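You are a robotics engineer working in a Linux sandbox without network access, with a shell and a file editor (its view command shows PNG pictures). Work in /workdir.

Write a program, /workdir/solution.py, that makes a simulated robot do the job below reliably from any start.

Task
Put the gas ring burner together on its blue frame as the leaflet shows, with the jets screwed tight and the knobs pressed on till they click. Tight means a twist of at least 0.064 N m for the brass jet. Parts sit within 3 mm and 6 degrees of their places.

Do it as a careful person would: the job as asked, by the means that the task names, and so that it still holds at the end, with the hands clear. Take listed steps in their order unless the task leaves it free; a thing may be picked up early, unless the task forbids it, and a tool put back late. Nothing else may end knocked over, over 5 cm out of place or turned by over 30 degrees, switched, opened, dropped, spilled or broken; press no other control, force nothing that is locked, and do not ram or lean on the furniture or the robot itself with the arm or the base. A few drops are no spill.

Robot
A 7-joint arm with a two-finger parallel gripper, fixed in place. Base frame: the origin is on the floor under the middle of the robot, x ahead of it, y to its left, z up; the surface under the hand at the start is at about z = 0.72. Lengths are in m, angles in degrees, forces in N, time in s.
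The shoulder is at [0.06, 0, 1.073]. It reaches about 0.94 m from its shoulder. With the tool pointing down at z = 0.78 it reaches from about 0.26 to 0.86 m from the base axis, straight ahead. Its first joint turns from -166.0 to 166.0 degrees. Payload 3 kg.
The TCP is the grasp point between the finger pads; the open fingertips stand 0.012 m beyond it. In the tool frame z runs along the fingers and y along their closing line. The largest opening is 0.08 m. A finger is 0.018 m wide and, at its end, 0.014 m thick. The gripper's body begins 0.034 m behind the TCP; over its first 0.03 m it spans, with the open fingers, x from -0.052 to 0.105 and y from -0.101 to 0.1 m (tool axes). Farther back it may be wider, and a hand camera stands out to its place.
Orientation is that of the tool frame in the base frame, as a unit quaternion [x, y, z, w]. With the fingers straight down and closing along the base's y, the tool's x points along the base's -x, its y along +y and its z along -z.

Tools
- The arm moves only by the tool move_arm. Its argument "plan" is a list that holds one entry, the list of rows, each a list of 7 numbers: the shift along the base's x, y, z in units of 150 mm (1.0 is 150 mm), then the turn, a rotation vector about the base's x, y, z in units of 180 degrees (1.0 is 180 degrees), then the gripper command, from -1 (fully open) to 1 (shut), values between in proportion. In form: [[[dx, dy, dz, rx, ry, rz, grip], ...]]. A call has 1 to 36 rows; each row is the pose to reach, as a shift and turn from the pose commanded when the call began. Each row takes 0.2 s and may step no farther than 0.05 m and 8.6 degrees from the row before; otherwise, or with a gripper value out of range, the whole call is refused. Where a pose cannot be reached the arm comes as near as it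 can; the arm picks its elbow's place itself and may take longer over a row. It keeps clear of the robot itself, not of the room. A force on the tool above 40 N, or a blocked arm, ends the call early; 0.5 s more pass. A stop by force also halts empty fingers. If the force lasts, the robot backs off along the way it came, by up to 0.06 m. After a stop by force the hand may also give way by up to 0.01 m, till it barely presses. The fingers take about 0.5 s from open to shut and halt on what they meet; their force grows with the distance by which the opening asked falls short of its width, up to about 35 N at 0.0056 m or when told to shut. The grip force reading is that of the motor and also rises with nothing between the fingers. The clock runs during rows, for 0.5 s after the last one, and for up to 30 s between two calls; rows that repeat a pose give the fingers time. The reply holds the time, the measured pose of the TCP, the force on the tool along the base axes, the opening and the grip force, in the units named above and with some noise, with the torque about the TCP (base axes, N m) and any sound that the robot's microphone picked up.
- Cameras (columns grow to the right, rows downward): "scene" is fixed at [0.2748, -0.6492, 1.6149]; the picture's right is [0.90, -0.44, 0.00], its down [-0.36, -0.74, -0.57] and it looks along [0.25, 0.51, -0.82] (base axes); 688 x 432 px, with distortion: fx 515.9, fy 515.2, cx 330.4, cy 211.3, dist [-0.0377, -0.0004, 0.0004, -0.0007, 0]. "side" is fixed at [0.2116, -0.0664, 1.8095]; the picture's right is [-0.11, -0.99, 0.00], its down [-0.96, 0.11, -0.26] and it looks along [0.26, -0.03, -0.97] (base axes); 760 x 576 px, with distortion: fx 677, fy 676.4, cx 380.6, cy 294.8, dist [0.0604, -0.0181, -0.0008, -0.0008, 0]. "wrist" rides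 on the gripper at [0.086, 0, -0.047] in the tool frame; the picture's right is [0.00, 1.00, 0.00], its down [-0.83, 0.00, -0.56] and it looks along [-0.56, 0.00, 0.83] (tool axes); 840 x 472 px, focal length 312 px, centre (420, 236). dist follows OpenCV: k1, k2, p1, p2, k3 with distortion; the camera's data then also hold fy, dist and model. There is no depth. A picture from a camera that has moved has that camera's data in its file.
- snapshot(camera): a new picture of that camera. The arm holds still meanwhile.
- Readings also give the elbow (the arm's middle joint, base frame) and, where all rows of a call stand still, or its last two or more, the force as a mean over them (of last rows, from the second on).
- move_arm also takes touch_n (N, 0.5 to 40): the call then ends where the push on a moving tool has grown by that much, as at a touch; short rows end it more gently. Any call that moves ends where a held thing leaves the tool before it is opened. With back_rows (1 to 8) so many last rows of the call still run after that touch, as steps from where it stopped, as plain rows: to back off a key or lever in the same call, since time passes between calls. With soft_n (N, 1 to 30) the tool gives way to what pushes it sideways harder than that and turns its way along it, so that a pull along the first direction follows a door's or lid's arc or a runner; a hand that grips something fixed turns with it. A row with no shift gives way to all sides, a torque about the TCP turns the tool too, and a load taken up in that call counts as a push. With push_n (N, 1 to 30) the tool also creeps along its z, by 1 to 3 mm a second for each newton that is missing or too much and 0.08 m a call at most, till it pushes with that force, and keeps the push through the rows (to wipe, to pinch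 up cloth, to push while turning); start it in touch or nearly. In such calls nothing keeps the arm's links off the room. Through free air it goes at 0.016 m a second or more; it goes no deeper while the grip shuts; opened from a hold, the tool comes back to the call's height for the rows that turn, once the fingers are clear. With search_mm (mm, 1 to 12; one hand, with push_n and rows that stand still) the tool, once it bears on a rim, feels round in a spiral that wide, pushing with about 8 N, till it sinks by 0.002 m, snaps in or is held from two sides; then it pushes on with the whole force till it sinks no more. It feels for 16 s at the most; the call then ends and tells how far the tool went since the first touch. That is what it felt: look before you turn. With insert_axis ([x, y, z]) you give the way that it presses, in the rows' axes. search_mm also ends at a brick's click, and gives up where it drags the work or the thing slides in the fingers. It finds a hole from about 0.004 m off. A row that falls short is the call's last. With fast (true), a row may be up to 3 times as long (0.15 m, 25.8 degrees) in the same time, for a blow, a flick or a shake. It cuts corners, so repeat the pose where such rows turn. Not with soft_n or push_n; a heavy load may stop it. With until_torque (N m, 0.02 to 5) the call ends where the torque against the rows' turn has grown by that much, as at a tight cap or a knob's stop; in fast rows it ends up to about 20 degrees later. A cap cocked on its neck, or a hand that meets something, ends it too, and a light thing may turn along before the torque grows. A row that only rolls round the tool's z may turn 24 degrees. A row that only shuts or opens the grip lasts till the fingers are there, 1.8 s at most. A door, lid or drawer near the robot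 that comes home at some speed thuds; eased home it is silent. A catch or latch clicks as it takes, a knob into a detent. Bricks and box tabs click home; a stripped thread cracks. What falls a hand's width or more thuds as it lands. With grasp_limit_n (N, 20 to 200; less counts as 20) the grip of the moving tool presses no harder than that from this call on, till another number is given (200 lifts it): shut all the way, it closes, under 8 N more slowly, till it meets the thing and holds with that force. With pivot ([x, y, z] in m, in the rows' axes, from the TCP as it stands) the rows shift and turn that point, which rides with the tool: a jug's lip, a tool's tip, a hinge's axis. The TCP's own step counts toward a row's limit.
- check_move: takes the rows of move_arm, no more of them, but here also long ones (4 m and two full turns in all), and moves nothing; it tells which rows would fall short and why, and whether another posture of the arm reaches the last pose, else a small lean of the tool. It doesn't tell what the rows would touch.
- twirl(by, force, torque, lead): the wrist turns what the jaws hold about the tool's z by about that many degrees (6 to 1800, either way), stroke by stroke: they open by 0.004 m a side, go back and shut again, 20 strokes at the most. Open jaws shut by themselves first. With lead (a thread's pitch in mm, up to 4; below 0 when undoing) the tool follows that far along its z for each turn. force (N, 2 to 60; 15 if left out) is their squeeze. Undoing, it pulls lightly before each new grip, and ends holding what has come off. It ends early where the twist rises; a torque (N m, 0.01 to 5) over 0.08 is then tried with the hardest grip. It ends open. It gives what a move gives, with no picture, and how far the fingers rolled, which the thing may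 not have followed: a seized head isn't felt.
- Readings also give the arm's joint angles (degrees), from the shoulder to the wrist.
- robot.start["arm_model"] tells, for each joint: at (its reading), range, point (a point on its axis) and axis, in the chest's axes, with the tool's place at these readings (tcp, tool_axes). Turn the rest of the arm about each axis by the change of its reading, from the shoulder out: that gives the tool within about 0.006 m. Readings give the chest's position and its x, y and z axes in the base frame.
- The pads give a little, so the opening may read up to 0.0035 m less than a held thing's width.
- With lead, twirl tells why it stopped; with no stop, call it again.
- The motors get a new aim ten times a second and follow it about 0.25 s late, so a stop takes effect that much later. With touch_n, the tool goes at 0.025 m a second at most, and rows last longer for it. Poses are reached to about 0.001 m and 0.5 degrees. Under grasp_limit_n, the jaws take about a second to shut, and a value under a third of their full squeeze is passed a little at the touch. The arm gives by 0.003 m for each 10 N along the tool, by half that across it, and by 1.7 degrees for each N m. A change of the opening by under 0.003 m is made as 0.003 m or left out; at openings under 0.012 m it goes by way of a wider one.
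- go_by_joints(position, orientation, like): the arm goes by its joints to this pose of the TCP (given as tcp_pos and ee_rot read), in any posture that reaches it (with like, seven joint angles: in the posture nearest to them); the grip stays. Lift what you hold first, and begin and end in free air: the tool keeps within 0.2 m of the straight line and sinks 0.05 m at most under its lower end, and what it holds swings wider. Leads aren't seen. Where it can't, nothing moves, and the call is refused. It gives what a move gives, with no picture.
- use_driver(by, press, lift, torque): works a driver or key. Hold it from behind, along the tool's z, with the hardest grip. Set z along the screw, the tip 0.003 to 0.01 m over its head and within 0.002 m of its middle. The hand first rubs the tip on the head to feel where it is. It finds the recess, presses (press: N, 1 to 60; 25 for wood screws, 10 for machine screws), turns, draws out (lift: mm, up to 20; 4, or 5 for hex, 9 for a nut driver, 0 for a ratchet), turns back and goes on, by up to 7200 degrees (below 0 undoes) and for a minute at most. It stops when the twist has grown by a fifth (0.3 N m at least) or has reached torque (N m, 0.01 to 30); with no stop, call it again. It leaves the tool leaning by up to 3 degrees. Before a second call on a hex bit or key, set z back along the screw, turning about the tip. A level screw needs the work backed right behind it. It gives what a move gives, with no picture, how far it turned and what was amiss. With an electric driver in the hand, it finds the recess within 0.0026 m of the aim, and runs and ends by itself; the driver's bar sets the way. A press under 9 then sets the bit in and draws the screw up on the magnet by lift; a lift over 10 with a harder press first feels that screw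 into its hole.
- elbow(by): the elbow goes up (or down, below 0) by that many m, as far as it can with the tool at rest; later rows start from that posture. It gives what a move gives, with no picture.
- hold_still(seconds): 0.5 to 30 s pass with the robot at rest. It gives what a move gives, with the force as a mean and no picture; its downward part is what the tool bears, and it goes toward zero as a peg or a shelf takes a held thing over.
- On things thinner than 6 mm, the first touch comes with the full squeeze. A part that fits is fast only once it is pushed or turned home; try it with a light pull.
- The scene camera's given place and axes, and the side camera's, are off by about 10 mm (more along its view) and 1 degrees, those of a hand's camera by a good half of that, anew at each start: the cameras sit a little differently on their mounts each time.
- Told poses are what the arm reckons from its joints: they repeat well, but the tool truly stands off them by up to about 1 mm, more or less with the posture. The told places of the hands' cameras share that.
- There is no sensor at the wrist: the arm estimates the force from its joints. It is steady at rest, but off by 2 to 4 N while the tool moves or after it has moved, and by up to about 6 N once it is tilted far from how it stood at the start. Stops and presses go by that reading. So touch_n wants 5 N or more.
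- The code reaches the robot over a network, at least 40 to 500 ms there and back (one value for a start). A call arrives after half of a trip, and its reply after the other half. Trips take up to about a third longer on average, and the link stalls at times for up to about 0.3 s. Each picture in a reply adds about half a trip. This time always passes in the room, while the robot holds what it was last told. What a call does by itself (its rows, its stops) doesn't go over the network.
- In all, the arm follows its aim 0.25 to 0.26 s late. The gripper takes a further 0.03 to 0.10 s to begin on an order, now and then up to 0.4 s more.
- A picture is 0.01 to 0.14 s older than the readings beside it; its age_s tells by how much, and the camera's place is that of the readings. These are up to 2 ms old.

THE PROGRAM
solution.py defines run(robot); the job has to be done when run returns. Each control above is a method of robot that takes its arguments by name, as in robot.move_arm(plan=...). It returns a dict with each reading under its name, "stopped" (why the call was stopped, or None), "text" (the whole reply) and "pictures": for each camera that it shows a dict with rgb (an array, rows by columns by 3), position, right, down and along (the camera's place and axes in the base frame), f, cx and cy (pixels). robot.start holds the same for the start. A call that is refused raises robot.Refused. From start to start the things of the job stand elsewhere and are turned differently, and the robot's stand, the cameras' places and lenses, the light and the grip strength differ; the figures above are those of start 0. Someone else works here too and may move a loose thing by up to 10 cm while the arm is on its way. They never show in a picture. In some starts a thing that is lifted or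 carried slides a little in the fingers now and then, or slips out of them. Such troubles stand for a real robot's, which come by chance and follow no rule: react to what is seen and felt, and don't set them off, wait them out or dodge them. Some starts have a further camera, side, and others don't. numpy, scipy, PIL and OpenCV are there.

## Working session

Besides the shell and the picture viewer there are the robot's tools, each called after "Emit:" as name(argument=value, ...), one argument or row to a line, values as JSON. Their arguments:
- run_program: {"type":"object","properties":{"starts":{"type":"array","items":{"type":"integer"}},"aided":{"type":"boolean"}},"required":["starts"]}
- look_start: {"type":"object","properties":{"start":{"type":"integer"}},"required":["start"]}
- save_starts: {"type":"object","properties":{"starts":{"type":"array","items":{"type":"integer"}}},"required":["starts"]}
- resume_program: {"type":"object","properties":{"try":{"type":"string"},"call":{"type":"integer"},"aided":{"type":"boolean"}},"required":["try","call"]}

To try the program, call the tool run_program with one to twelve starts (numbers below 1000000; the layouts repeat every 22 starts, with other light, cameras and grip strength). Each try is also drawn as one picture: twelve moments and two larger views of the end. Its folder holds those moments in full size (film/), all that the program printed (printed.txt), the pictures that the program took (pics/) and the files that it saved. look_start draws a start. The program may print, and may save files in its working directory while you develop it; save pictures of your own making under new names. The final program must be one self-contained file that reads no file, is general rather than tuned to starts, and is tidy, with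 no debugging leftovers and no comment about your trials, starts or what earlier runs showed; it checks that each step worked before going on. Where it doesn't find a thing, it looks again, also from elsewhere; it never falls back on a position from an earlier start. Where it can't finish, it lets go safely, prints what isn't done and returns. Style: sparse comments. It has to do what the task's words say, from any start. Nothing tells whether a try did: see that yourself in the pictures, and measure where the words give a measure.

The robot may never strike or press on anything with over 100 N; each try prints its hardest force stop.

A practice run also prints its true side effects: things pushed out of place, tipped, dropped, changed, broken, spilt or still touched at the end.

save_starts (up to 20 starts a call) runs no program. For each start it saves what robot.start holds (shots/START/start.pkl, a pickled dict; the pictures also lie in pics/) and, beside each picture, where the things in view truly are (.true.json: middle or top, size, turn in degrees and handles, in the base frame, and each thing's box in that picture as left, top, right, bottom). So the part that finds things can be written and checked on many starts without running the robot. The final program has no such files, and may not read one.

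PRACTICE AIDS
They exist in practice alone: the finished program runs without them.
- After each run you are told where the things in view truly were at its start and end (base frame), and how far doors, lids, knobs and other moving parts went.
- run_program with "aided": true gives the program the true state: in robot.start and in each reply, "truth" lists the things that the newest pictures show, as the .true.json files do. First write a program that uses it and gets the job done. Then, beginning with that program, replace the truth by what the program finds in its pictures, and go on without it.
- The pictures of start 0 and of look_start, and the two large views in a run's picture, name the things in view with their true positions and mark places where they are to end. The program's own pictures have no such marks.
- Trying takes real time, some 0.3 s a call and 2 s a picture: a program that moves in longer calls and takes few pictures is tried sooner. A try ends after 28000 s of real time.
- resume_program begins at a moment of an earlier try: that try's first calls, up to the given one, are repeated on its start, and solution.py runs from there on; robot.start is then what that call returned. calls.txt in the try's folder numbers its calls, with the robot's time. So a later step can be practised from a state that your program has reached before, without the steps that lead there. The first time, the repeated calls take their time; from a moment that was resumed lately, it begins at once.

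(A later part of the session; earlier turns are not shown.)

```bash
cd /workdir; cat src/g_grasps.py src/h_survey.py src/i_handle.py
```

```text
# ---------------------------------------------------------------- ways to hold the parts

AROUND = range(0, 360, 15)
LEANS = (0, -10, 10, -20, 20, -30, 30, -40, 42)


def tip_depth(tilt):
    """How far the fingers' lowest corner lies under the TCP, in mm."""
    return 12 * np.cos(np.radians(tilt)) + 9 * abs(np.sin(np.radians(tilt)))


def pinch(point, yaw, tilt, tips, x=0.0):
    """The tool with the fingertips `tips` mm high and `point` (mm) at `x` across the pads."""
    R = tool(yaw, tilt)
    rise = tips + tip_depth(tilt) - point[2]
    z = -(rise + R[2, 0] * x) / R[2, 2]
    return Pose((np.array(point) - R @ [x, 0, z]) * MM, R)


def both_gaps(hands, width):
    """Each (hand, cost) with a roomy opening and, for tight places, a narrow one."""
    return [Grasp(hand, width, width + play, cost + extra) for hand, cost in hands for play, extra in ((14, 0), (7, 0.2))]


def mounting_grasps(kind):
    """Grasps with which an upright part can be mounted, in its own axes."""
    if kind in (RING, LARGE_CROWN):
        middle, width, z, tips = (63, 34, 16, 8) if kind is RING else (63.7, 25, 11, 7.6)
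        return both_gaps([(Pose(R=rz(a)) * pinch((0, middle, z), yaw, tilt, tips), abs(tilt) / 5)
                          for a in AROUND for yaw in (0, 180) for tilt in (0, -10, 10, -20)], width)
    if kind is SUPPORT:
        return both_gaps([(pinch((-3, 0, 70), yaw, tilt, 59), abs(tilt) / 10) for yaw in (0, 180) for tilt in LEANS], 8)
    if kind is JET:
        return both_gaps([(pinch((0, 0, 6), yaw, 0, 1.8), 0) for yaw in range(0, 360, 60)], 13.5)
    width, z, tips = {SLEEVE: (25, 27, 17), HEAD: (56, 20, 14), SMALL_CROWN: (47.6, 12, 7.5), KNOB: (31, 13, 4)}[kind]
    return both_gaps([(pinch((0, 0, z), yaw, tilt, tips), abs(tilt) / 10) for yaw in AROUND for tilt in LEANS], width)


def handling_grasps(thing, top):
    """Grasps that will do to move a part or to turn it over, in its own axes."""
    kind, pose = thing.kind, thing.pose
    if pose.lean < 10 and kind is not JET:
        return mounting_grasps(kind)
    back = pose.inv() * Pose([0, 0, top])

    def hands(point, yaws, tilts, cost=0.0):
        point = (pose(np.multiply(point, MM)) - top * UP) / MM
        return [(back * pinch(point, yaw, tilt, 1.8, -tilt / 13), cost + abs(tilt) / 50) for yaw in yaws for tilt in tilts]

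    if pose.lean < 10:
        return both_gaps(hands((0, 0, 6), pose.yaw + np.arange(0, 360, 60), LEANS), 13.5)
    along = heading(pose.R[:, 2])
    return both_gaps(hands((0, 0, 5), (along, along + 180), (45, 40, 35, 20, 10, 0, -10, -20, -25)), 15.2) \
        + both_gaps(hands((0, 0, 8.5), (along + 90, along - 90), LEANS[:6], 1.0), 17)


# ---------------------------------------------------------------- getting about and finding things

SURVEY = [(-200, -200), (50, -270), (60, 380), (-210, 300)]


class Scout:
    def __init__(self, robot):
        self.arm = Arm(robot)
        self.bench = Bench(self.arm)
        self.eyes = Eyes(self.arm, self.bench)

    def bearing(self, point):
        return heading(point - self.arm.chain.shoulder)

    def travel(self, goal, opening=None):
        arm, bench = self.arm, self.bench
        path = bench.route(goal, opening)
        if path is None:
            raise Trouble("no free way")
        if opening is not None:
            arm.grip = 1 - opening / 0.04
        if not arm.follow(path):
            raise Trouble(f"the arm was stopped: {arm.stopped}")
        upright = arm.chain.solve(arm.pose)
        if upright is not None and norm(arm.chain.forward(upright)[1][3] - arm.reply["elbow"]) > 0.07:
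            arm.take(arm.robot.elbow(by=0.3))
        if norm(arm.pose.p - goal.p) > 3 * MM and not (arm.line(goal) and norm(arm.pose.p - goal.p) < 5 * MM):
            raise Trouble("the arm fell short")

    def view_of(self, target, distance, turn=0, tilt=0, opening=None):
        """A picture of a point from about that far, turned by about `turn` from the arm's own direction."""
        bench = self.bench
        ways = itertools.product((1, 1.2, 1.45, 1.8), (0, -25, 25, -50, 50, -90, 90), (0, -12, 12, -25, 25, -40))
        for far, swerve, lean in sorted(ways, key=lambda w: 100 * (w[0] - 1) + abs(w[1]) / 2 + abs(w[2])):
            R = tool(self.bearing(target) + turn + swerve, tilt + lean)
            hand = Pose(target - R @ (CAMERA.p + far * distance * CAMERA.R[:, 2]), R)
            if hand.p[2] > bench.floor and bench.access(hand, 0.08, rise=0.05) > 0.012 and bench.route(hand, opening):
                self.travel(hand, opening)
                return self.eyes.look()
        raise Trouble("no place to look from")

    def find_frame(self, views):
        arm, eyes = self.arm, self.eyes
        for turn in (0, 0, -40, 40, -80, 80):
            middle = spot_frame(views)
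            if middle is None:
                arm.line(Pose(arm.pose.p, tool(self.bearing(arm.pose.p) + turn, -10)))
                views = [View(arm.robot.snapshot(camera="scene")["pictures"]["scene"]), eyes.look()]
                continue
            yaw = self.bearing(middle)
            goal = Pose(middle - rz(yaw)[:, 0] * 0.12 + 0.27 * UP, tool(yaw, 15))
            arm.follow(swing(arm.pose, goal, arm.chain.shoulder, wrap(yaw + 90 - heading(arm.pose.R[:, 1]))))
            views = [eyes.look()]
            middle = spot_frame(views)
            if middle is not None:
                frame = Thing(FRAME, Pose(middle))
                fits = [eyes.measure(frame, views, Pose(middle, rz(a)), (8, 8, 0, 0, 0, 10), (16, 10, 6, 3), FRAME.outlines[:1])
                        for a in range(0, 360, 15)]
                best = max(fits, key=lambda f: f.share)
                if best.share > 0.7:
                    frame.pose = best.pose
                    return frame, views[0]
        raise Trouble("the blue frame is not to be seen")

    def get_bearings(self):
        """Finds the frame and the camera's true seat; gives pictures of the whole worktop."""
        arm, bench, eyes = self.arm, self.bench, self.eyes
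        first = eyes.wrist_view(arm.robot.start)
        if eyes.find_pads(first):
            first.cam = first.hand * eyes.mount
        fixed = [View(pic) for name, pic in arm.robot.start["pictures"].items() if name != "wrist"]
        bench.frame, overview = self.find_frame(fixed + [first])
        bench.things = [bench.frame] + [Thing(LEAFLET, bench.frame.pose * Pose([0.12, y, 0])) for y in (-0.14, 0.14)]
        bench.floor = bench.top + 0.13
        views = [overview] + self.survey()
        middle = bench.frame.pose([-0.04, 0, 0.03])
        views += [self.view_of(middle, 0.22, turn, tilt) for turn, tilt in ((85, 10), (0, -10), (-75, 10))]
        arm.jaws(0.016)
        narrow = eyes.look()
        if eyes.calibrate(views, [first, overview, views[-1], narrow]).share < 0.6:
            raise Trouble("the frame's outline does not fit the pictures")
        for view in views:
            view.cam = view.hand * eyes.mount
        eyes.find_leaflet(views)
        return views

    def survey(self, shift=(0, 0), turn=0):
        frame = self.bench.frame.pose
        return [self.view_of(frame([*np.add(at, shift) * MM, 0]), 0.34, turn, 15, 0.08) for at in SURVEY]


# ---------------------------------------------------------------- taking parts up and setting them down

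class Handler(Scout):
    def take_stock(self, views):
        """Measures the loose parts that the pictures show, and forgets those that are no longer there."""
        bench, eyes = self.bench, self.eyes
        for thing in bench.loose():
            if max(eyes.sight(v, thing) for v in views) > 3:
                fit = eyes.settle(thing, views, doubt=4, turn=False)
                if DEBUG and not fit.sound: print('  gone?', thing.kind.name, '%.2f %d' % (fit.share, fit.count), 'sight %.1f' % max(eyes.sight(v, thing) for v in views))

    def inspect(self, thing, hand, opening):
        """Measures a part from just short of the grasp; True if it is about where it was thought to be."""
        bench, eyes = self.bench, self.eyes
        stands = [hand.shifted(way * far) for far in (0.07, 0.1, 0.14) for way in (-hand.R[:, 2], UP)]
        stands = [p for p in stands if bench.room(p, opening) > 0.005 and bench.posture(p) is not None]
        if stands:
            self.travel(stands[0], opening)
            views = [eyes.look()]
        else:
            views = [self.view_of(thing.middle, 0.18, opening=opening)]
        foot = np.r_[thing.middle[:2], bench.top]
        guesses = [thing.pose] + (rests(JET, foot) if thing.kind is JET else [])
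        fit = eyes.settle(thing, views, guesses, turn=False)
        if DEBUG: print('  inspect', thing.kind.name, np.round((fit.pose([0, 0, thing.kind.height / 2]) - thing.middle) / MM, 1), 'share %.2f n %d err %.2f' % (fit.share, fit.count, fit.error), self.arm.robot.versus(thing.kind, fit.pose, views[0]))
        if not fit.sound:
            bench.things.remove(thing)
            raise Trouble(f"the {thing.kind.name} is not where it was", foot)
        before, thing.pose = thing.pose, fit.pose
        self.take_stock(views)
        return norm(before.p - fit.pose.p) < 0.008 and norm(before.R[:, 2] - fit.pose.R[:, 2]) < 0.3

    def pick(self, thing, planner):
        """Takes a part up as planner(thing) says, and gives the goal of that plan."""
        arm, bench = self.arm, self.bench
        plan, steady = planner(thing), False
        for _ in range(3):
            if plan and not steady:
                steady = self.inspect(thing, thing.pose * plan[0].hand, plan[0].gap)
                plan = planner(thing)
        if not plan or not steady:
            raise Trouble(f"the {thing.kind.name} cannot be taken as it lies")
        grasp, goal, _ = plan
        hand = thing.pose * grasp.hand
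        self.travel(hand.raised(0.025), grasp.gap)
        if not self.descend(hand):
            arm.shift(0.04 * UP)
            raise Trouble(f"the fingers met something at the {thing.kind.name}")
        arm.jaws(0)
        if DEBUG: print('  shut %.1f of %.1f' % (arm.opening / MM, grasp.width / MM), 'tilt %.0f' % np.degrees(np.arcsin(hand.R[2, 0])), 'cost %.1f' % plan[2], 'grip', arm.reply['grip_force'], 'off', np.round((arm.pose.p - hand.p) / MM, 1))
        if abs(arm.opening - grasp.width) > 3.5 * MM:
            arm.jaws(max(grasp.gap, arm.opening + 4 * MM))
            arm.shift(0.04 * UP)
            raise Trouble(f"the fingers did not get hold of the {thing.kind.name}")
        bench.held, bench.in_hand, self.width = thing, grasp.hand.inv(), arm.opening
        bench.in_hand.p += (arm.pose.inv() * hand).p * [1, 0, 1]
        if not arm.shift(0.03 * UP, step=0.015):
            raise Trouble(f"the {thing.kind.name} did not come up: {arm.stopped}")
        return goal

    def descend(self, hand, force=8):
        """Goes to a pose, ready to stop at a touch; True if it got there."""
        for more in (0, 3):
            if self.arm.line(hand, step=0.005, touch_n=force + more) or norm(self.arm.pose.p - hand.p) < 1.2 * MM:
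                return True
            if DEBUG: print('  touch %.1f above' % ((self.arm.pose.p - hand.p)[2] / MM), self.arm.stopped[:60], self.arm.force)
        return False

    def holding(self):
        return self.bench.held is not None and self.arm.opening > self.width - 4 * MM

    def check_grip(self, view):
        """Brings what is known of the held part's place between the pads up to date."""
        bench, name = self.bench, self.bench.held.kind.name
        if not self.holding():
            raise Trouble(f"the {name} has slipped out")
        still = self.eyes.measure_held(view, spread=(0.4, 0.2, 0.1, 0.1, 0.3, 0.5))
        slid = self.eyes.measure_held(view)
        if DEBUG: print('  held', *['%s %.2f/%.2f' % (np.round(f.x * [1e3, 1e3, 1e3, 1, 1, 1], 1), f.share, f.error) for f in (still, slid)], self.arm.robot.versus(bench.held.kind, self.arm.pose * bench.in_hand, view))
        if slid.sound and slid.quality > still.quality + 0.15:
            bench.in_hand = slid.pose
        elif still.sound:
            bench.in_hand = still.pose

    def release(self, rise=0.06):
        arm, bench = self.arm, self.bench
        thing = bench.held
        gaps = [self.width + play * MM for play in (12, 8, 5)]
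        gap = next((g for g in gaps if bench.room(arm.pose, g) > 2 * MM), self.width + 3.4 * MM)
        thing.pose, bench.held = arm.pose * bench.in_hand, None
        arm.jaws(gap)
        arm.follow(between(arm.pose, arm.pose.raised(0.016), 0.008) + between(arm.pose.raised(0.016), arm.pose.raised(rise)))

    def landing(self, in_hand, kind, spot, R):
        """The part's pose as it comes down on a spot, with the tool's axes R and the fingertips clear."""
        part = Pose(R=R) * in_hand
        low = min(part(kind.points)[:, 2].min() - 0.5 * MM, (finger_points(0.02) @ R.T)[:, 2].min() - 1.6 * MM)
        return Pose([spot[0], spot[1], spot[2] + part.p[2] - low], part.R)

    def resting_goals(self, thing):
        """For each grasp, places to leave a part: upright where that can be done, else as it lay."""
        spots = self.bench.free_spots(thing)[:24:3]

        def goals(grasp):
            in_hand, found = grasp.hand.inv(), []
            for tilt in (48, 42, 35, 30, 20, 10, 0, -10, -20, -25, -28):
                lean = Pose(R=tool(0, tilt) @ in_hand.R).lean
                if lean < (1 if thing.pose.lean < 10 else 28):
                    found.append((lean / 20, tilt, 0))
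            if not found:
                tilt = np.degrees(np.arcsin((thing.pose * grasp.hand).R[2, 0]))
                found.append((5, tilt, -heading((tool(0, tilt) @ in_hand.R)[:, 2])))
            ways = [(cost + abs(wrap(swerve - best)) / 100 + k / 8, spot, tilt, swerve) for cost, tilt, best in found
                    for k, spot in enumerate(spots) for swerve in (0, -45, 45, -90, 90)]
            for cost, spot, tilt, swerve in sorted(ways, key=lambda w: w[0])[:30]:
                yield cost, self.landing(in_hand, thing.kind, spot, tool(self.bearing(spot) + swerve, tilt))
        return goals

    def rearrange(self, thing):
        """Moves a part to where it is easier to take, and stands it up if it can."""
        def planner(part):
            return self.bench.plan(part, handling_grasps(part, self.bench.top), self.resting_goals(part))

        self.set_down(self.pick(thing, planner))

    def set_down(self, goal):
        arm, bench = self.arm, self.bench
        thing, hand = bench.held, goal * bench.in_hand.inv()
        self.travel(hand.raised(0.02))
        self.check_grip(self.eyes.look())
        hand = self.landing(bench.in_hand, thing.kind, np.r_[goal.p[:2], bench.top], hand.R) * bench.in_hand.inv()
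        if not self.descend(hand, 7) and arm.pose.p[2] > hand.p[2] + 0.006:
            arm.shift(0.03 * UP)
            raise Trouble(f"something is in the way of the {thing.kind.name}")
        self.release(0.04)
        if thing.pose.lean < 35:
            thing.pose = Pose([*thing.pose.p[:2], bench.top], rz(thing.pose.yaw))

    def put_aside(self):
        """Leaves the held part on a free spot of the worktop."""
        bench = self.bench
        thing, grasp = bench.held, Grasp(bench.in_hand.inv(), self.width / MM, 0, 0)
        for _, goal in self.resting_goals(thing)(grasp):
            if bench.access(goal * grasp.hand, self.width + 3 * MM) > 0:
                return self.set_down(goal)
        raise Trouble(f"no place to leave the {thing.kind.name}")
```

```bash
cd /workdir; cat src/j_job.py spy.py p1.py
```

```text
# ---------------------------------------------------------------- the job

TIGHT = 0.08


class Job(Handler):
    def find_parts(self, views, near=None):
        """Searches the pictures, then looks again from more and more places, till no part is missing."""
        def looks():
            yield views
            if near is not None:
                yield [self.view_of(near, 0.3, turn, 10, 0.08) for turn in (-30, 40)]
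            for shift, turn in (((0, 0), 0), ((-70, 60), 50), ((40, -50), -50)):
                yield self.survey(shift, turn) + [self.view_of(self.bench.frame.pose([-0.15, 0, 0]), 0.34, turn, 15)]

        for more in looks():
            if more and Search(self.eyes, more).run():
                return True
        return False

    def mounting_plan(self, thing, seat):
        bench = self.bench
        if thing.pose.lean > 10:
            return None
        poses = [bench.frame.pose * seat.pose * Pose(R=rz(a)) for a in seat.turns]

        def goals(grasp):
            return sorted([(bench.twist(p * grasp.hand), p) for p in poses], key=lambda g: g[0])

        return bench.plan(thing, mounting_grasps(thing.kind), goals)

    def fetch(self, seat):
        """Takes up a part for a seat, and gives the pose in which it is to go there."""
        bench = self.bench
        for _ in range(5):
            things = sorted(bench.loose(seat.kind), key=lambda t: (t.pose.lean > 10, norm(t.middle - bench.chain.shoulder)))
            if not things:
                raise Trouble(f"no {seat.kind.name} is to be seen")
            for thing in things:
                if self.mounting_plan(thing, seat):
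                    if thing.kind is RING:
                        self.find_bosses(thing)
                    return self.pick(thing, lambda part: self.mounting_plan(part, seat))
            movable = (t for t in things if bench.plan(t, handling_grasps(t, bench.top), self.resting_goals(t)))
            self.rearrange(next(movable, things[0]))
        raise Trouble(f"the {seat.kind.name} cannot be brought to hand")

    def find_bosses(self, ring):
        views = [self.view_of(ring.middle, 0.2, turn, -15, 0.08) for turn in (-50, 0, 50)]
        fit = self.eyes.settle(ring, views)
        if DEBUG: print('  ring', '%.2f' % fit.share, self.arm.robot.versus(RING, fit.pose, views[0]))
        if fit.sound:
            ring.pose = fit.pose

    def above(self, goal):
        """How far the held part is over its goal."""
        return (self.arm.pose * self.bench.in_hand).p[2] - goal.p[2]

    def feel_in(self, force, width):
        self.arm.rows([(np.zeros(3), np.zeros(3))] * 3, push_n=force, search_mm=width, insert_axis=[0, 0, -1])
        if DEBUG: self.arm.robot.show('search')

    def insert(self, seat, goal):
        """Lowers the held part onto its seat; True if it went all the way."""
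        arm, bench, eyes = self.arm, self.bench, self.eyes
        self.travel((goal * bench.in_hand.inv()).raised(seat.entry + 0.012))
        view = eyes.look()
        self.check_grip(view)
        fit = eyes.measure(bench.frame, [view], spread=(0.4, 0.4, 0.1, 0, 0, 0.1), reaches=(3, 2, 2))
        if DEBUG: print('  frame', np.round(fit.x[[0, 1, 2, 5]] * [1e3, 1e3, 1e3, 1], 2), '%.2f %d' % (fit.share, fit.count))
        if fit.sound:
            goal = fit.pose * bench.frame.pose.inv() * goal
        hand = goal * bench.in_hand.inv()
        if bench.room(hand, self.width + 3 * MM) < 0.5 * MM or bench.posture(hand) is None:
            raise Trouble(f"the {seat.kind.name} sits badly in the fingers")
        arm.line(hand.raised(seat.entry + 0.004))
        home = {JET: 6 * MM, KNOB: 7 * MM}.get(seat.kind, 1.5 * MM)
        arm.line(hand.raised(-0.003), step=0.004, touch_n=7, settle=1)
        if DEBUG: print('  down %.1f' % (self.above(goal) / MM), bool(arm.stopped), arm.force)
        if self.above(goal) > home and self.holding():
            self.feel_in(10, 3)
            if DEBUG: print('  felt %.1f' % (self.above(goal) / MM), np.round((arm.pose.p - hand.p) / MM, 1))
        if seat.kind is KNOB and self.holding():
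            self.feel_in(30, 2)
            if DEBUG: print('  pressed %.1f' % (self.above(goal) / MM), np.round((arm.pose.p - hand.p) / MM, 1))
            home = 1.5 * MM
        if self.above(goal) < home and self.holding():
            return True
        arm.line(Pose(arm.pose.p + (seat.entry + 0.01) * UP, hand.R), step=0.01)
        return False

    def screw(self, seat, goal):
        arm, bench = self.arm, self.bench
        thing, rolled = bench.held, 0
        thing.pose, bench.held = goal, None
        for _ in range(4):
            arm.take(arm.robot.twirl(by=720, force=20, torque=TIGHT, lead=1.0))
            if DEBUG: arm.robot.show('twirl')
            arm.grip = 1 - arm.opening / 0.04
            if arm.stopped:
                break
            arm.line(Pose(np.r_[arm.pose.p[:2], goal.p[2] + 0.0155], arm.pose.R), touch_n=8)
        if DEBUG: arm.robot.extra(self, goal)
        arm.shift(0.06 * UP, step=0.015)

    def mount(self, seat):
        bench = self.bench
        goal = self.fetch(seat)
        thing = bench.held
        if not any(self.insert(seat, goal) for _ in range(2)):
            raise Trouble(f"the {seat.kind.name} does not go in")
        if seat.kind is JET:
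            self.screw(seat, goal)
        else:
            self.release()
        thing.pose, thing.seat = goal, seat
        view = self.eyes.look()
        guesses = [goal * Pose(R=rz(a)) for a in ((0, 20, 40) if seat.kind is JET else (0,))]
        fit = max((self.eyes.measure(thing, [view], g, (0.3, 0.3, 3, 0, 0, 15 * (seat.kind is JET)), (8, 5, 3, 2)) for g in guesses), key=lambda f: f.quality)
        if DEBUG: print('  placed', np.round(fit.x[:3] / MM, 1), '%.2f %d' % (fit.share, fit.count), self.arm.robot.versus(thing.kind, goal, view))

    def recover(self, trouble):
        arm, bench = self.arm, self.bench
        near = trouble.args[1] if len(trouble.args) > 1 else None
        if self.holding():
            self.put_aside()
        elif bench.held:
            near = np.r_[arm.pose.p[:2], bench.top]
            bench.things.remove(bench.held)
            bench.held = None
        if any(len(bench.all(kind)) < n for kind, n in PARTS.items()):
            self.find_parts([], near)

    def fill(self, seat):
        for _ in range(4):
            try:
                if DEBUG: print('[%.0f s, call %d] %s' % (self.arm.reply['clock'], self.arm.robot.n, seat.kind.name))
                return self.mount(seat)
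            except Trouble as trouble:
                print("Trying again:", trouble.args[0])
                self.recover(trouble)
        raise Trouble(f"the {seat.kind.name} could not be mounted")


def run(robot):
    if DEBUG: robot = Spy(robot)
    job = Job(robot)
    try:
        views = job.get_bearings()
        if DEBUG: robot.note(job)
        job.find_parts(views)
        job.bench.floor = job.bench.top + 0.06
        for seat in SEATS:
            job.fill(seat)
        job.view_of(job.bench.frame.pose([-0.03, 0, 0.06]), 0.25)
    except Trouble as trouble:
        print("Not finished:", trouble.args[0])
    finally:
        if DEBUG: robot.save()


import json
np.set_printoptions(precision=4, suppress=True, linewidth=220)
NAMES = {'air sleeve': SLEEVE, 'outer burner ring': RING, 'inner burner head': HEAD, 'large brass crown': LARGE_CROWN, 'small brass crown': SMALL_CROWN, 'pan support': SUPPORT, 'brass jet': JET, 'red valve knob': KNOB}
import builtins
LOG = open('log.txt', 'w')
def print(*a):
    builtins.print(*a, file=LOG); LOG.flush()
    if not str(a[0]).startswith((' ', '[', 'MOUNT', 'FRAME', 'LEAFLET')): builtins.print(*a)


class Spy:
    def __init__(self, robot):
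        self.r, self.start, self.Refused = robot, robot.start, robot.Refused
        self.n, self.log, self.last, self.truth, self.truths = 0, {}, robot.start, list(robot.start.get('truth') or []), {}
        self.log[0] = [self.last['tcp_pos'], self.last['ee_rot'], self.last['opening']]
        self.texts = open('texts.txt', 'w'); self.pic = 0

    def __getattr__(self, name):
        def call(**kw):
            d = getattr(self.r, name)(**kw); self.n += 1
            if 'tcp_pos' in d: self.last = d
            if d.get('truth'): self.truth = d['truth']
            self.texts.write('#%d %s %s\n   %s\n' % (self.n, name, {k: (len(v[0]) if k == 'plan' else v) for k, v in kw.items()}, ' | '.join(l for l in d['text'].split('\n') if not l.startswith(('chest', 'elbow', 'joints allow')))[:900])); self.texts.flush()
            if self.odd(d, ('stopped', 'fingers rolled', 'strokes', 'mean force')) and name not in ('snapshot', 'elbow'): print('  ~%d' % self.n, self.odd(d, ('stopped', 'mean force')))
            if name == 'snapshot':
                self.log[self.n] = [self.last['tcp_pos'], self.last['ee_rot'], self.last['opening']]; self.truths[self.n] = d.get('truth'); self.pic = self.n
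            return d
        return call

    def odd(self, d, more=()):
        return [l for l in d['text'].split('\n') if l and not l.startswith(('clock', 'tcp_pos', 'ee_rot', 'ft_force', 'moment', 'opening', 'grip_force', 'joint angles', 'elbow', 'chest', 'joints allow') + more)]

    def show(self, tag):
        d = self.last
        print('  %s #%d' % (tag, self.n), 'F', d['ft_force'], 'op', d['opening'], self.odd(d))

    def note(self, job):
        print('MOUNT', [*job.eyes.mount.p.tolist(), *rotvec(job.eyes.mount.R).tolist()])
        print('FRAME', [*job.bench.frame.pose.p.tolist(), job.bench.frame.pose.yaw])
        L = job.bench.things[1].pose
        print('LEAFLET', [*L.p.tolist(), L.yaw])

    def versus(self, kind, pose, view):
        c = pose([-.018, 0, .04]) if kind is SUPPORT else pose([0, 0, kind.height / 2])
        ts = [t for t in self.truth if NAMES.get(t['name']) is kind]
        if not ts: return 'pic %d' % self.pic
        t = min(ts, key=lambda t: norm(t['centre'] - c)); d = (t['centre'] - c) / MM
        R = rz(heading(view.hand.R[:, 1]) - 90)
        y = {RING: wrap(t['yaw'] + 90 - pose.yaw, 180), SUPPORT: wrap(t['yaw'] - pose.yaw)}.get(kind)
        return 'pic %d TRUE %s tilt %d/%.0f' % (self.pic, np.round(d @ R, 1), t['tilt'], pose.lean) + ('' if y is None else ' yaw %.0f' % y)

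    def extra(self, job, goal):
        pass

    def save(self):
        json.dump(self.log, open('hands.json', 'w')); json.dump(self.truths, open('truths.json', 'w'))
# offline: plan the whole job on true layouts
from d1 import *
import ld
ld.DEBUG=False
def world(n):
    st=pickle.load(open(f'shots/{n}/start.pkl','rb'))
    class R: start=st
    job=Job(R()); b=job.bench
    kinds={k.name:k for k in [*PARTS,RACK,FRAME,LEAFLET]}
    b.things=[Thing(kinds[k],Pose(p,R)) for k,p,R in pickle.load(open(f'v/world{n}.pkl','rb'))]; b.frame=b.things[0]
    return job,b
def tilt(h): return round(np.degrees(np.arcsin(h.R[2,0])))
def dry(n):
    job,b=world(n); out=[]; t0=time.time()
    for seat in SEATS:
        for k in range(5):
            things = sorted(b.loose(seat.kind), key=lambda t: (t.pose.lean > 10, norm(t.middle - b.chain.shoulder)))
            if not things: out.append('unseen'); break
            ps=((t,job.mounting_plan(t,seat)) for t in things); t,p=next(((t,p) for t,p in ps if p),(None,None))
            if p:
                out.append('%s%s'%(seat.kind.name.split()[-1][:2],'(%d)'%tilt(t.pose*p[0].hand) if tilt(t.pose*p[0].hand) else '')); t.pose,t.seat=p[1],seat; break
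            ps=((t,b.plan(t, handling_grasps(t, b.top), job.resting_goals(t))) for t in things); t,p=next(((t,p) for t,p in ps if p),(None,None))
            if not p: out.append('STUCK '+seat.kind.name+str(b.frame.pose.inv()(things[0].pose.p))); things[0].seat=seat; break
            out.append('%s%d>%d'%('up' if p[1].lean<35 else 'mv',tilt(t.pose*p[0].hand),tilt(p[1]*p[0].hand)))
            t.pose=Pose([*p[1].p[:2],.72],rz(p[1].yaw)) if p[1].lean<35 else p[1]
        else: out.append('LOOP')
    print(n,'%.0fs'%(time.time()-t0),' '.join(out),flush=True)
if __name__=='__main__':
    for n in sys.argv[1:]: dry(int(n))
```

```bash
cd /workdir; cat src/c_fit.py src/f_eyes.py
```

```text
# ---------------------------------------------------------------- pictures and outline fitting

class View:
    """A picture with the place of its camera; `hand` and `opening` are given for the wrist camera."""

    def __init__(self, pic, hand=None, opening=None):
        rgb = pic["rgb"].astype(np.float32) / 255
        small = rgb[::4, ::4].reshape(-1, 3)
        spread = np.ptp(small, axis=1) / (small.max(axis=1) + 0.02)
        grey = small[(spread < 0.3) & (small.max(axis=1) < 0.92) & (small.min(axis=1) > 0.08)]
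        if len(grey) > 50:
            cast = np.median(grey / grey.mean(axis=1, keepdims=True), axis=0)
            rgb /= cast
        self.rgb = cv2.GaussianBlur(rgb, (0, 0), 0.7)
        self.size = np.array(rgb.shape[1::-1])
        self.focal = np.array([pic["f"], pic.get("fy", pic["f"])])
        self.centre = np.array([pic["cx"], pic["cy"]]) - 0.5
        self.dist = np.array(pic.get("dist", np.zeros(5)), float)
        u, _, vt = np.linalg.svd(np.c_[pic["right"], pic["down"], pic["along"]])
        self.told = Pose(pic["position"], u @ vt)
        self.cam = self.told
        self.hand, self.opening = hand, opening
        self._channels = {}

    def channel(self, name):
        if name not in self._channels:
            r, g, b = cv2.split(self.rgb)
            light = (r + g + b) / 3
            self._channels[name] = {"light": light, "dark": -light, "warm": r - b, "cool": b - r, "red": r - g,
                                    "brass": 0.4 * r - b, "no brass": b - 0.4 * r}[name]
        return self._channels[name]

    def project(self, pts, cam=None):
        cam = cam or self.cam
        q = (pts - cam.p) @ cam.R
        xy = q[..., :2] / np.maximum(q[..., 2:], 1e-3)
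        if self.dist.any():
            k1, k2, p1, p2, k3 = self.dist[:5]
            x, y = xy[..., 0], xy[..., 1]
            r2 = np.minimum(x * x + y * y, 1.5)
            k = 1 + r2 * (k1 + r2 * (k2 + r2 * k3))
            xy = np.stack([x * k + 2 * p1 * x * y + p2 * (r2 + 2 * x * x),
                           y * k + p1 * (r2 + 2 * y * y) + 2 * p2 * x * y], -1)
        return xy * self.focal + self.centre

    def inside(self, uv, margin=2):
        return np.all((uv > margin) & (uv < self.size - 1 - margin), axis=-1)

    def sample(self, image, uv):
        uv = uv.astype(np.float32)
        return cv2.remap(image, uv[..., 0], uv[..., 1], cv2.INTER_LINEAR, borderMode=cv2.BORDER_REPLICATE)


class Outline:
    """The border of the union (or the overlap) of convex solids; `channel` is higher within it."""

    def __init__(self, solids, channel, overlap=False, weight=1.0, hidden_by=()):
        self.solids, self.channel = list(solids), channel
        self.overlap, self.weight, self.hidden_by = overlap, weight, list(hidden_by)

    def moved(self, pose):
        return Outline([pose(s) for s in self.solids], self.channel, self.overlap, self.weight,
                       [pose(s) for s in self.hidden_by])


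def hull(uv):
    """Corner numbers, corners and outward edge normals of the convex hull of picture points."""
    order = cv2.convexHull(uv.astype(np.float32), returnPoints=False).ravel()
    corners = uv[order]
    edge = np.roll(corners, -1, axis=0) - corners
    normals = np.c_[edge[:, 1], -edge[:, 0]] / (np.linalg.norm(edge, axis=1, keepdims=True) + 1e-9)
    if np.sum((corners - corners.mean(axis=0)) * normals) < 0:
        normals = -normals
    return order, corners, normals


def outside_by(shape, uv):
    _, corners, normals = shape
    return (uv @ normals.T - np.sum(corners * normals, axis=1)).max(axis=1)


def border(view, cam, outline, covers, spacing=2.0):
    """Visible border points: the two corners each lies between, its share of the way, its normal."""
    shapes = [hull(view.project(s, cam)) for s in outline.solids]
    covers = covers + [hull(view.project(s, cam)) for s in outline.hidden_by]
    found, offset = [], 0
    for k, (order, corners, normals) in enumerate(shapes):
        lengths = np.linalg.norm(np.roll(corners, -1, axis=0) - corners, axis=1)
        ends = np.cumsum(lengths)
        along = np.linspace(0, ends[-1], int(np.clip(ends[-1] / spacing, 8, 240)), endpoint=False) + 0.3
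        e = np.minimum(np.searchsorted(ends, along), len(order) - 1)
        t = 1 - (ends[e] - along) / (lengths[e] + 1e-9)
        nxt = (e + 1) % len(order)
        uv = corners[e] + t[:, None] * (corners[nxt] - corners[e])
        keep = view.inside(uv, 4)
        for j, other in enumerate(shapes):
            if j != k:
                d = outside_by(other, uv)
                keep &= d < -0.5 if outline.overlap else d > 0.5
        for cover in covers:
            keep &= outside_by(cover, uv) > 3
        found.append(np.c_[order[e] + offset, order[nxt] + offset, t, normals[e]][keep])
        offset += len(outline.solids[k])
    found = np.vstack(found)
    return found[:, 0].astype(int), found[:, 1].astype(int), found[:, 2:3], found[:, 3:]


def find_edges(view, channel, uv, normals, reach):
    """Where the channel falls most steeply along each normal, and by how much."""
    steps = np.arange(-reach - 1.5, reach + 1.6, 0.5)
    across = uv[:, None] + normals[:, None] * steps[:, None]
    profiles = [view.sample(view.channel(name), across) for name in (("light", "warm") if channel == "any" else [channel])]
    falls = [profile[:, :-4] - profile[:, 4:] for profile in profiles]
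    fall = np.hypot(*falls) if channel == "any" else falls[0]
    steps = steps[2:-2]
    peak = (fall[:, 1:-1] >= fall[:, :-2]) & (fall[:, 1:-1] >= fall[:, 2:])
    best = np.argmax(fall[:, 1:-1] * peak * np.exp(-0.5 * (steps[1:-1] / (0.8 * reach)) ** 2), axis=1) + 1
    rows = np.arange(len(uv))
    a, b, c = fall[rows, best - 1], fall[rows, best], fall[rows, best + 1]
    shift = np.clip(0.5 * (a - c) / np.minimum(a - 2 * b + c, -1e-6), -0.5, 0.5)
    level = view.sample(view.channel("light"), uv[:, None])[:, 0]
    return steps[best] + 0.5 * shift, np.maximum(b, 0) * peak[rows, best - 1] / (level + 0.08)


class Fit:
    """Moves the numbers x until the outlines of scene(x) lie on edges in the pictures.

    scene(x) lists (view, camera pose, outlines, covering solids); `spread` tells how far each number may be off.
    """

    def __init__(self, scene, x, spread, reaches=(8, 5, 3, 2, 2)):
        self.scene = scene
        self.prior, self.spread = np.array(x, float), np.array(spread, float)
        self.x = self.prior.copy()
        self.cov = np.diag(self.spread ** 2)
        self.share, self.count, self.error, self.pose = 0.0, 0, np.inf, Pose()
        for reach in reaches:
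            if not self.step(reach):
                self.share = 0.0
                break

    @property
    def quality(self):
        return self.share - 0.4 * min(self.error, 2.0)

    @property
    def sound(self):
        return self.share > 0.6 and self.count >= 12

    def points(self, x):
        scene, out = self.scene(x), []
        for v, o, i, j, t in self.marks:
            view, cam, outlines, _ = scene[v]
            corners = np.vstack(outlines[o].solids)
            a, b = view.project(corners[i], cam), view.project(corners[j], cam)
            out.append(a + t * (b - a))
        return out

    def step(self, reach):
        scene = self.scene(self.x)
        self.marks, normals = [], []
        for v, (view, cam, outlines, covers) in enumerate(scene):
            shapes = [hull(view.project(s, cam)) for s in covers]
            for o, outline in enumerate(outlines):
                i, j, t, n = border(view, cam, outline, shapes)
                if len(i):
                    self.marks.append((v, o, i, j, t))
                    normals.append(n)
        if sum(map(len, normals)) < 12:
            return False
        uvs, gaps, strengths, weights = self.points(self.x), [], [], []
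        for (v, o, *_), uv, n in zip(self.marks, uvs, normals):
            view, outline = scene[v][0], scene[v][2][o]
            gap, strength = find_edges(view, outline.channel, uv, n, reach)
            gaps.append(gap)
            strengths.append(strength)
            weights.append(outline.weight * np.clip((strength - 0.02) / 0.12, 0, 1))
        uv, n, gap, weight = np.vstack(uvs), np.vstack(normals), np.concatenate(gaps), np.concatenate(weights)
        J = np.stack([np.sum((np.vstack(self.points(self.x + d)) - uv) * n, axis=1) / 1e-3 if d.any() else 0 * gap
                      for d in np.diag(self.spread * 1e-3)], 1)
        off = (self.x - self.prior) / np.maximum(self.spread, 1e-12)
        dx, scale = np.zeros(len(self.x)), max(0.5, reach / 4)
        for k in range(6):
            w = weight / (1 + ((gap - J @ dx) / (scale * (3 if k == 0 else 1))) ** 2) / (6 * scale ** 2)
            H = J.T @ (J * w[:, None]) + np.eye(len(dx))
            dx = np.linalg.solve(H, J.T @ (w * gap) - off)
        self.x = self.x + dx * self.spread
        self.cov = np.linalg.inv(H) * np.outer(self.spread, self.spread)
        self.rest = gap - J @ dx
        self.good = (np.abs(self.rest) < 1.2) & (np.concatenate(strengths) > 0.05)
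        self.share, self.count = float(self.good.mean()), int(self.good.sum())
        self.error = float(np.sqrt(np.mean(self.rest[self.good] ** 2))) if self.count else np.inf
        return True


# ---------------------------------------------------------------- measuring with the wrist camera

def nudge(x):
    return Pose(x[:3], rot(x[3:6]))


def stand(x, top):
    return Pose([x[0], x[1], top], rz(x[2]))


class Eyes:
    def __init__(self, arm, bench):
        self.arm, self.bench = arm, bench
        self.mount = CAMERA

    def look(self):
        return self.wrist_view(self.arm.robot.snapshot(camera="wrist"))

    def wrist_view(self, reply):
        view = View(reply["pictures"]["wrist"], opening=self.arm.opening)
        view.hand = Pose(self.arm.pose.p, view.told.R @ CAMERA.R.T)
        view.cam = view.hand * self.mount
        return view

    def find_pads(self, view):
        """A first estimate of the camera's seat, from the dark pads on the light fingers."""
        h = view.opening / MM / 2
        dark = np.vstack([block([9], [h + 2, h + 5, h + 8], [-4, 0, 4, 8]), block([-6, 0, 6], [h + 3, h + 6.5], [-6.3])])
        light = np.vstack([block([9.2], [h + 10.5, h + 12.5], [-4, 0, 4]), block([-6, 0, 6], [h + 9.5], [-8.5])])
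        steps = np.arange(-24, 25, 1.5)
        shifts = block(steps, steps[6:-6], steps)
        level = np.log(view.channel("light") + 0.03)
        dark, light = (view.sample(level, view.project(np.vstack([p, p * [1, -1, 1]]) - shifts[:, None], CAMERA))
                       for p in (dark, light))
        shift = shifts[np.argmax(light.mean(axis=1) - dark.mean(axis=1) - dark.std(axis=1))]
        fit = Fit(lambda x: [(view, CAMERA * nudge(x), [pad_outline(view.opening)], [])],
                  [*CAMERA.R.T @ shift, 0, 0, 0], [0.01] * 3 + [0.7] * 3, (5, 3, 2, 2))
        if fit.share > 0.6:
            self.mount = CAMERA * nudge(fit.x)
        return fit.share > 0.6

    def covers(self, view, thing=None):
        """Solids that may hide some of a thing: the fingers, what they hold and what stands before it."""
        bench, out = self.bench, []
        if view.hand is not None:
            out += [view.hand(c) for c in finger_covers(view.opening)]
            if bench.held and bench.held is not thing:
                out += [(view.hand * bench.in_hand)(h) for h in bench.held.kind.hulls]
        if thing is None or thing is bench.held:
            return out
        eye = view.cam.p
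        for other in bench.things:
            if other in (thing, bench.held) or other.kind in (FRAME, RACK, LEAFLET):
                continue
            for solid in other.hulls():
                ahead = ((solid - eye) @ view.cam.R[:, 2]).min() > 0.02
                before = norm((solid.mean(axis=0) - eye)[:2]) < norm((thing.middle - eye)[:2])
                above = solid[:, 2].min() > thing.middle[2] - 2 * MM
                alike = other.kind.outlines[0].channel == thing.kind.outlines[0].channel
                if ahead and (before or above or alike or thing.kind in (FRAME, RACK, LEAFLET)) \
                        and norm(other.middle - thing.middle) < 0.1 + thing.kind.radius + other.kind.radius:
                    out.append(solid)
        return out

    def calibrate(self, views, pad_views):
        """Fits the camera's seat on the hand and the frame's place together."""
        frame, mount = self.bench.frame, self.mount
        covers = [self.covers(v, frame) for v in views]

        def scene(x):
            seat, pose = mount * nudge(x), stand(x[6:], x[9])
            outlines = [o.moved(pose) for o in FRAME.outlines]
            return [(v, v.hand * seat, outlines, c) for v, c in zip(views, covers)] + \
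                   [(v, seat, [pad_outline(v.opening)], []) for v in pad_views]

        fit = Fit(scene, [0] * 6 + [*frame.pose.p[:2], frame.pose.yaw, self.bench.top],
                  [0.003] * 3 + [1] * 3 + [0.005, 0.005, 2, 0.001], (8, 6, 4, 3, 2, 2))
        if fit.share > 0.6:
            self.mount, frame.pose = mount * nudge(fit.x), stand(fit.x[6:], fit.x[9])
        return fit

    def measure(self, thing, views, guess=None, spread=(4, 4, 0, 0, 0, 10), reaches=(10, 6, 4, 2, 2),
                outlines=None):
        """Fits a thing's pose; `spread` is the doubt in mm and degrees, along and about the base's axes."""
        guess, outlines = guess or thing.pose, outlines or thing.kind.outlines
        middle = guess([0, 0, thing.kind.height / 2])
        covers = [self.covers(v, thing) for v in views]

        def place(x):
            return Pose(middle) * nudge(x) * Pose(-middle) * guess

        def scene(x):
            moved = [o.moved(place(x)) for o in outlines]
            return [(v, v.cam, moved, c) for v, c in zip(views, covers)]

        fit = Fit(scene, np.zeros(6), np.multiply(spread, [MM] * 3 + [1] * 3), reaches)
        fit.pose = place(fit.x)
        return fit

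    def measure_held(self, view, outlines=None, start=np.zeros(6), spread=(3, 0.2, 3, 1, 5, 1)):
        """Fits how the held part sits between the pads."""
        bench = self.bench
        outlines, covers = outlines or bench.held.kind.outlines, finger_covers(view.opening)
        guess = nudge(start) * bench.in_hand

        def scene(x):
            return [(view, self.mount, [o.moved(nudge(x) * guess) for o in outlines], covers)]

        fit = Fit(scene, np.zeros(6), np.multiply(spread, [MM] * 3 + [1] * 3), (14, 9, 6, 4, 2, 2))
        fit.pose = nudge(fit.x) * guess
        return fit

    def sight(self, view, thing):
        """How large a thing is in a picture, counting only what is not hidden."""
        pts = thing.pose(thing.kind.points[::3])
        if ((pts - view.cam.p) @ view.cam.R[:, 2]).min() < 0.02:
            return 0.0
        uv = view.project(pts)
        seen = view.inside(uv)
        for cover in self.covers(view, thing) if seen.any() else []:
            seen &= outside_by(hull(view.project(cover)), uv) > 0
        return float(seen.mean() > 0.35) * seen.mean() / norm(thing.middle - view.cam.p)

    def settle(self, thing, views, guesses=None, doubt=6, turn=True):
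        """The best fit of a thing that rests near one of the guessed poses."""
        kind = thing.kind
        sights = [self.sight(v, thing) for v in views]
        views = [views[k] for k in np.argsort(sights)[:-5:-1] if sights[k] > 0]
        if not views:
            return Fit(lambda x: [], [0], [0])
        reach = float(np.clip(doubt * MM * views[0].focal[0] / norm(thing.middle - views[0].cam.p), 4, 14))
        reaches = reach, max(3, 0.6 * reach), 3, 2, 2
        fits = []
        for guess in guesses or [thing.pose]:
            turns = kind in (JET, SUPPORT, RACK) or 20 < guess.lean < 160
            fits.append(self.measure(thing, views, guess, (doubt, doubt, 0, 0, 0, 20 * turns), reaches))
        best = max(fits, key=lambda f: f.quality)
        if kind is RING and best.sound and turn:
            best = self.measure(thing, views, self.turn_bosses(best.pose, views), (2, 2, 0, 0, 0, 3), (3, 2, 2))
        return best

    def turn_bosses(self, pose, views):
        """The ring's pose, turned to where its two bosses darken the gap under it."""
        turns = np.arange(0, 180, 2.0)
        rims = np.vstack([lathe((15.2, 1.5), at=(0, y), n=48) for y in (-63, 63)])
        pts = np.array([pose(rims @ rz(a).T) for a in turns])
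        total = count = 0
        for view in views:
            uv = view.project(pts)
            body = blot(view, [pose(h) for h in hoop(45.5, 80.5, (8.5, 24), 32)] + self.covers(view, self.bench.held))
            seen = view.inside(uv) & (view.sample(body, uv) == 0)
            if seen.sum() > 50:
                level = view.sample(tint(view, "level"), uv)
                total = total + ((level - np.median(level[seen])) * seen).sum(axis=1)
                count = count + seen.sum(axis=1)
        score = total / (count + 10 + 0 * turns)
        if DEBUG: k = np.argmin(score); print('  bosses', turns[k], '%.2f next %.2f n %d' % (score[k], score[abs(wrap(turns - turns[k], 180)) > 25].min(), count[k]))
        return pose * Pose(R=rz(turns[np.argmin(score)]))

    def find_leaflet(self, views):
        """The leaflet stands somewhere behind the frame; till it is found, all that room is kept clear of."""
        bench = self.bench
        leaflet = bench.all(LEAFLET)[0]
        fits = [self.measure(leaflet, views, bench.frame.pose * Pose([0.132, y, 0]), (12, 12, 0, 0, 0, 3), (16, 8, 4, 2))
                for y in np.arange(-0.16, 0.161, 0.016)]
        best = max(fits, key=lambda f: f.share)
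        if DEBUG: print('  leaflet', np.round(sorted(f.share for f in fits)[::-4], 2))
        if best.share > 0.6:
            leaflet.pose = best.pose
            bench.things = [t for t in bench.things if t.kind is not LEAFLET or t is leaflet]
```

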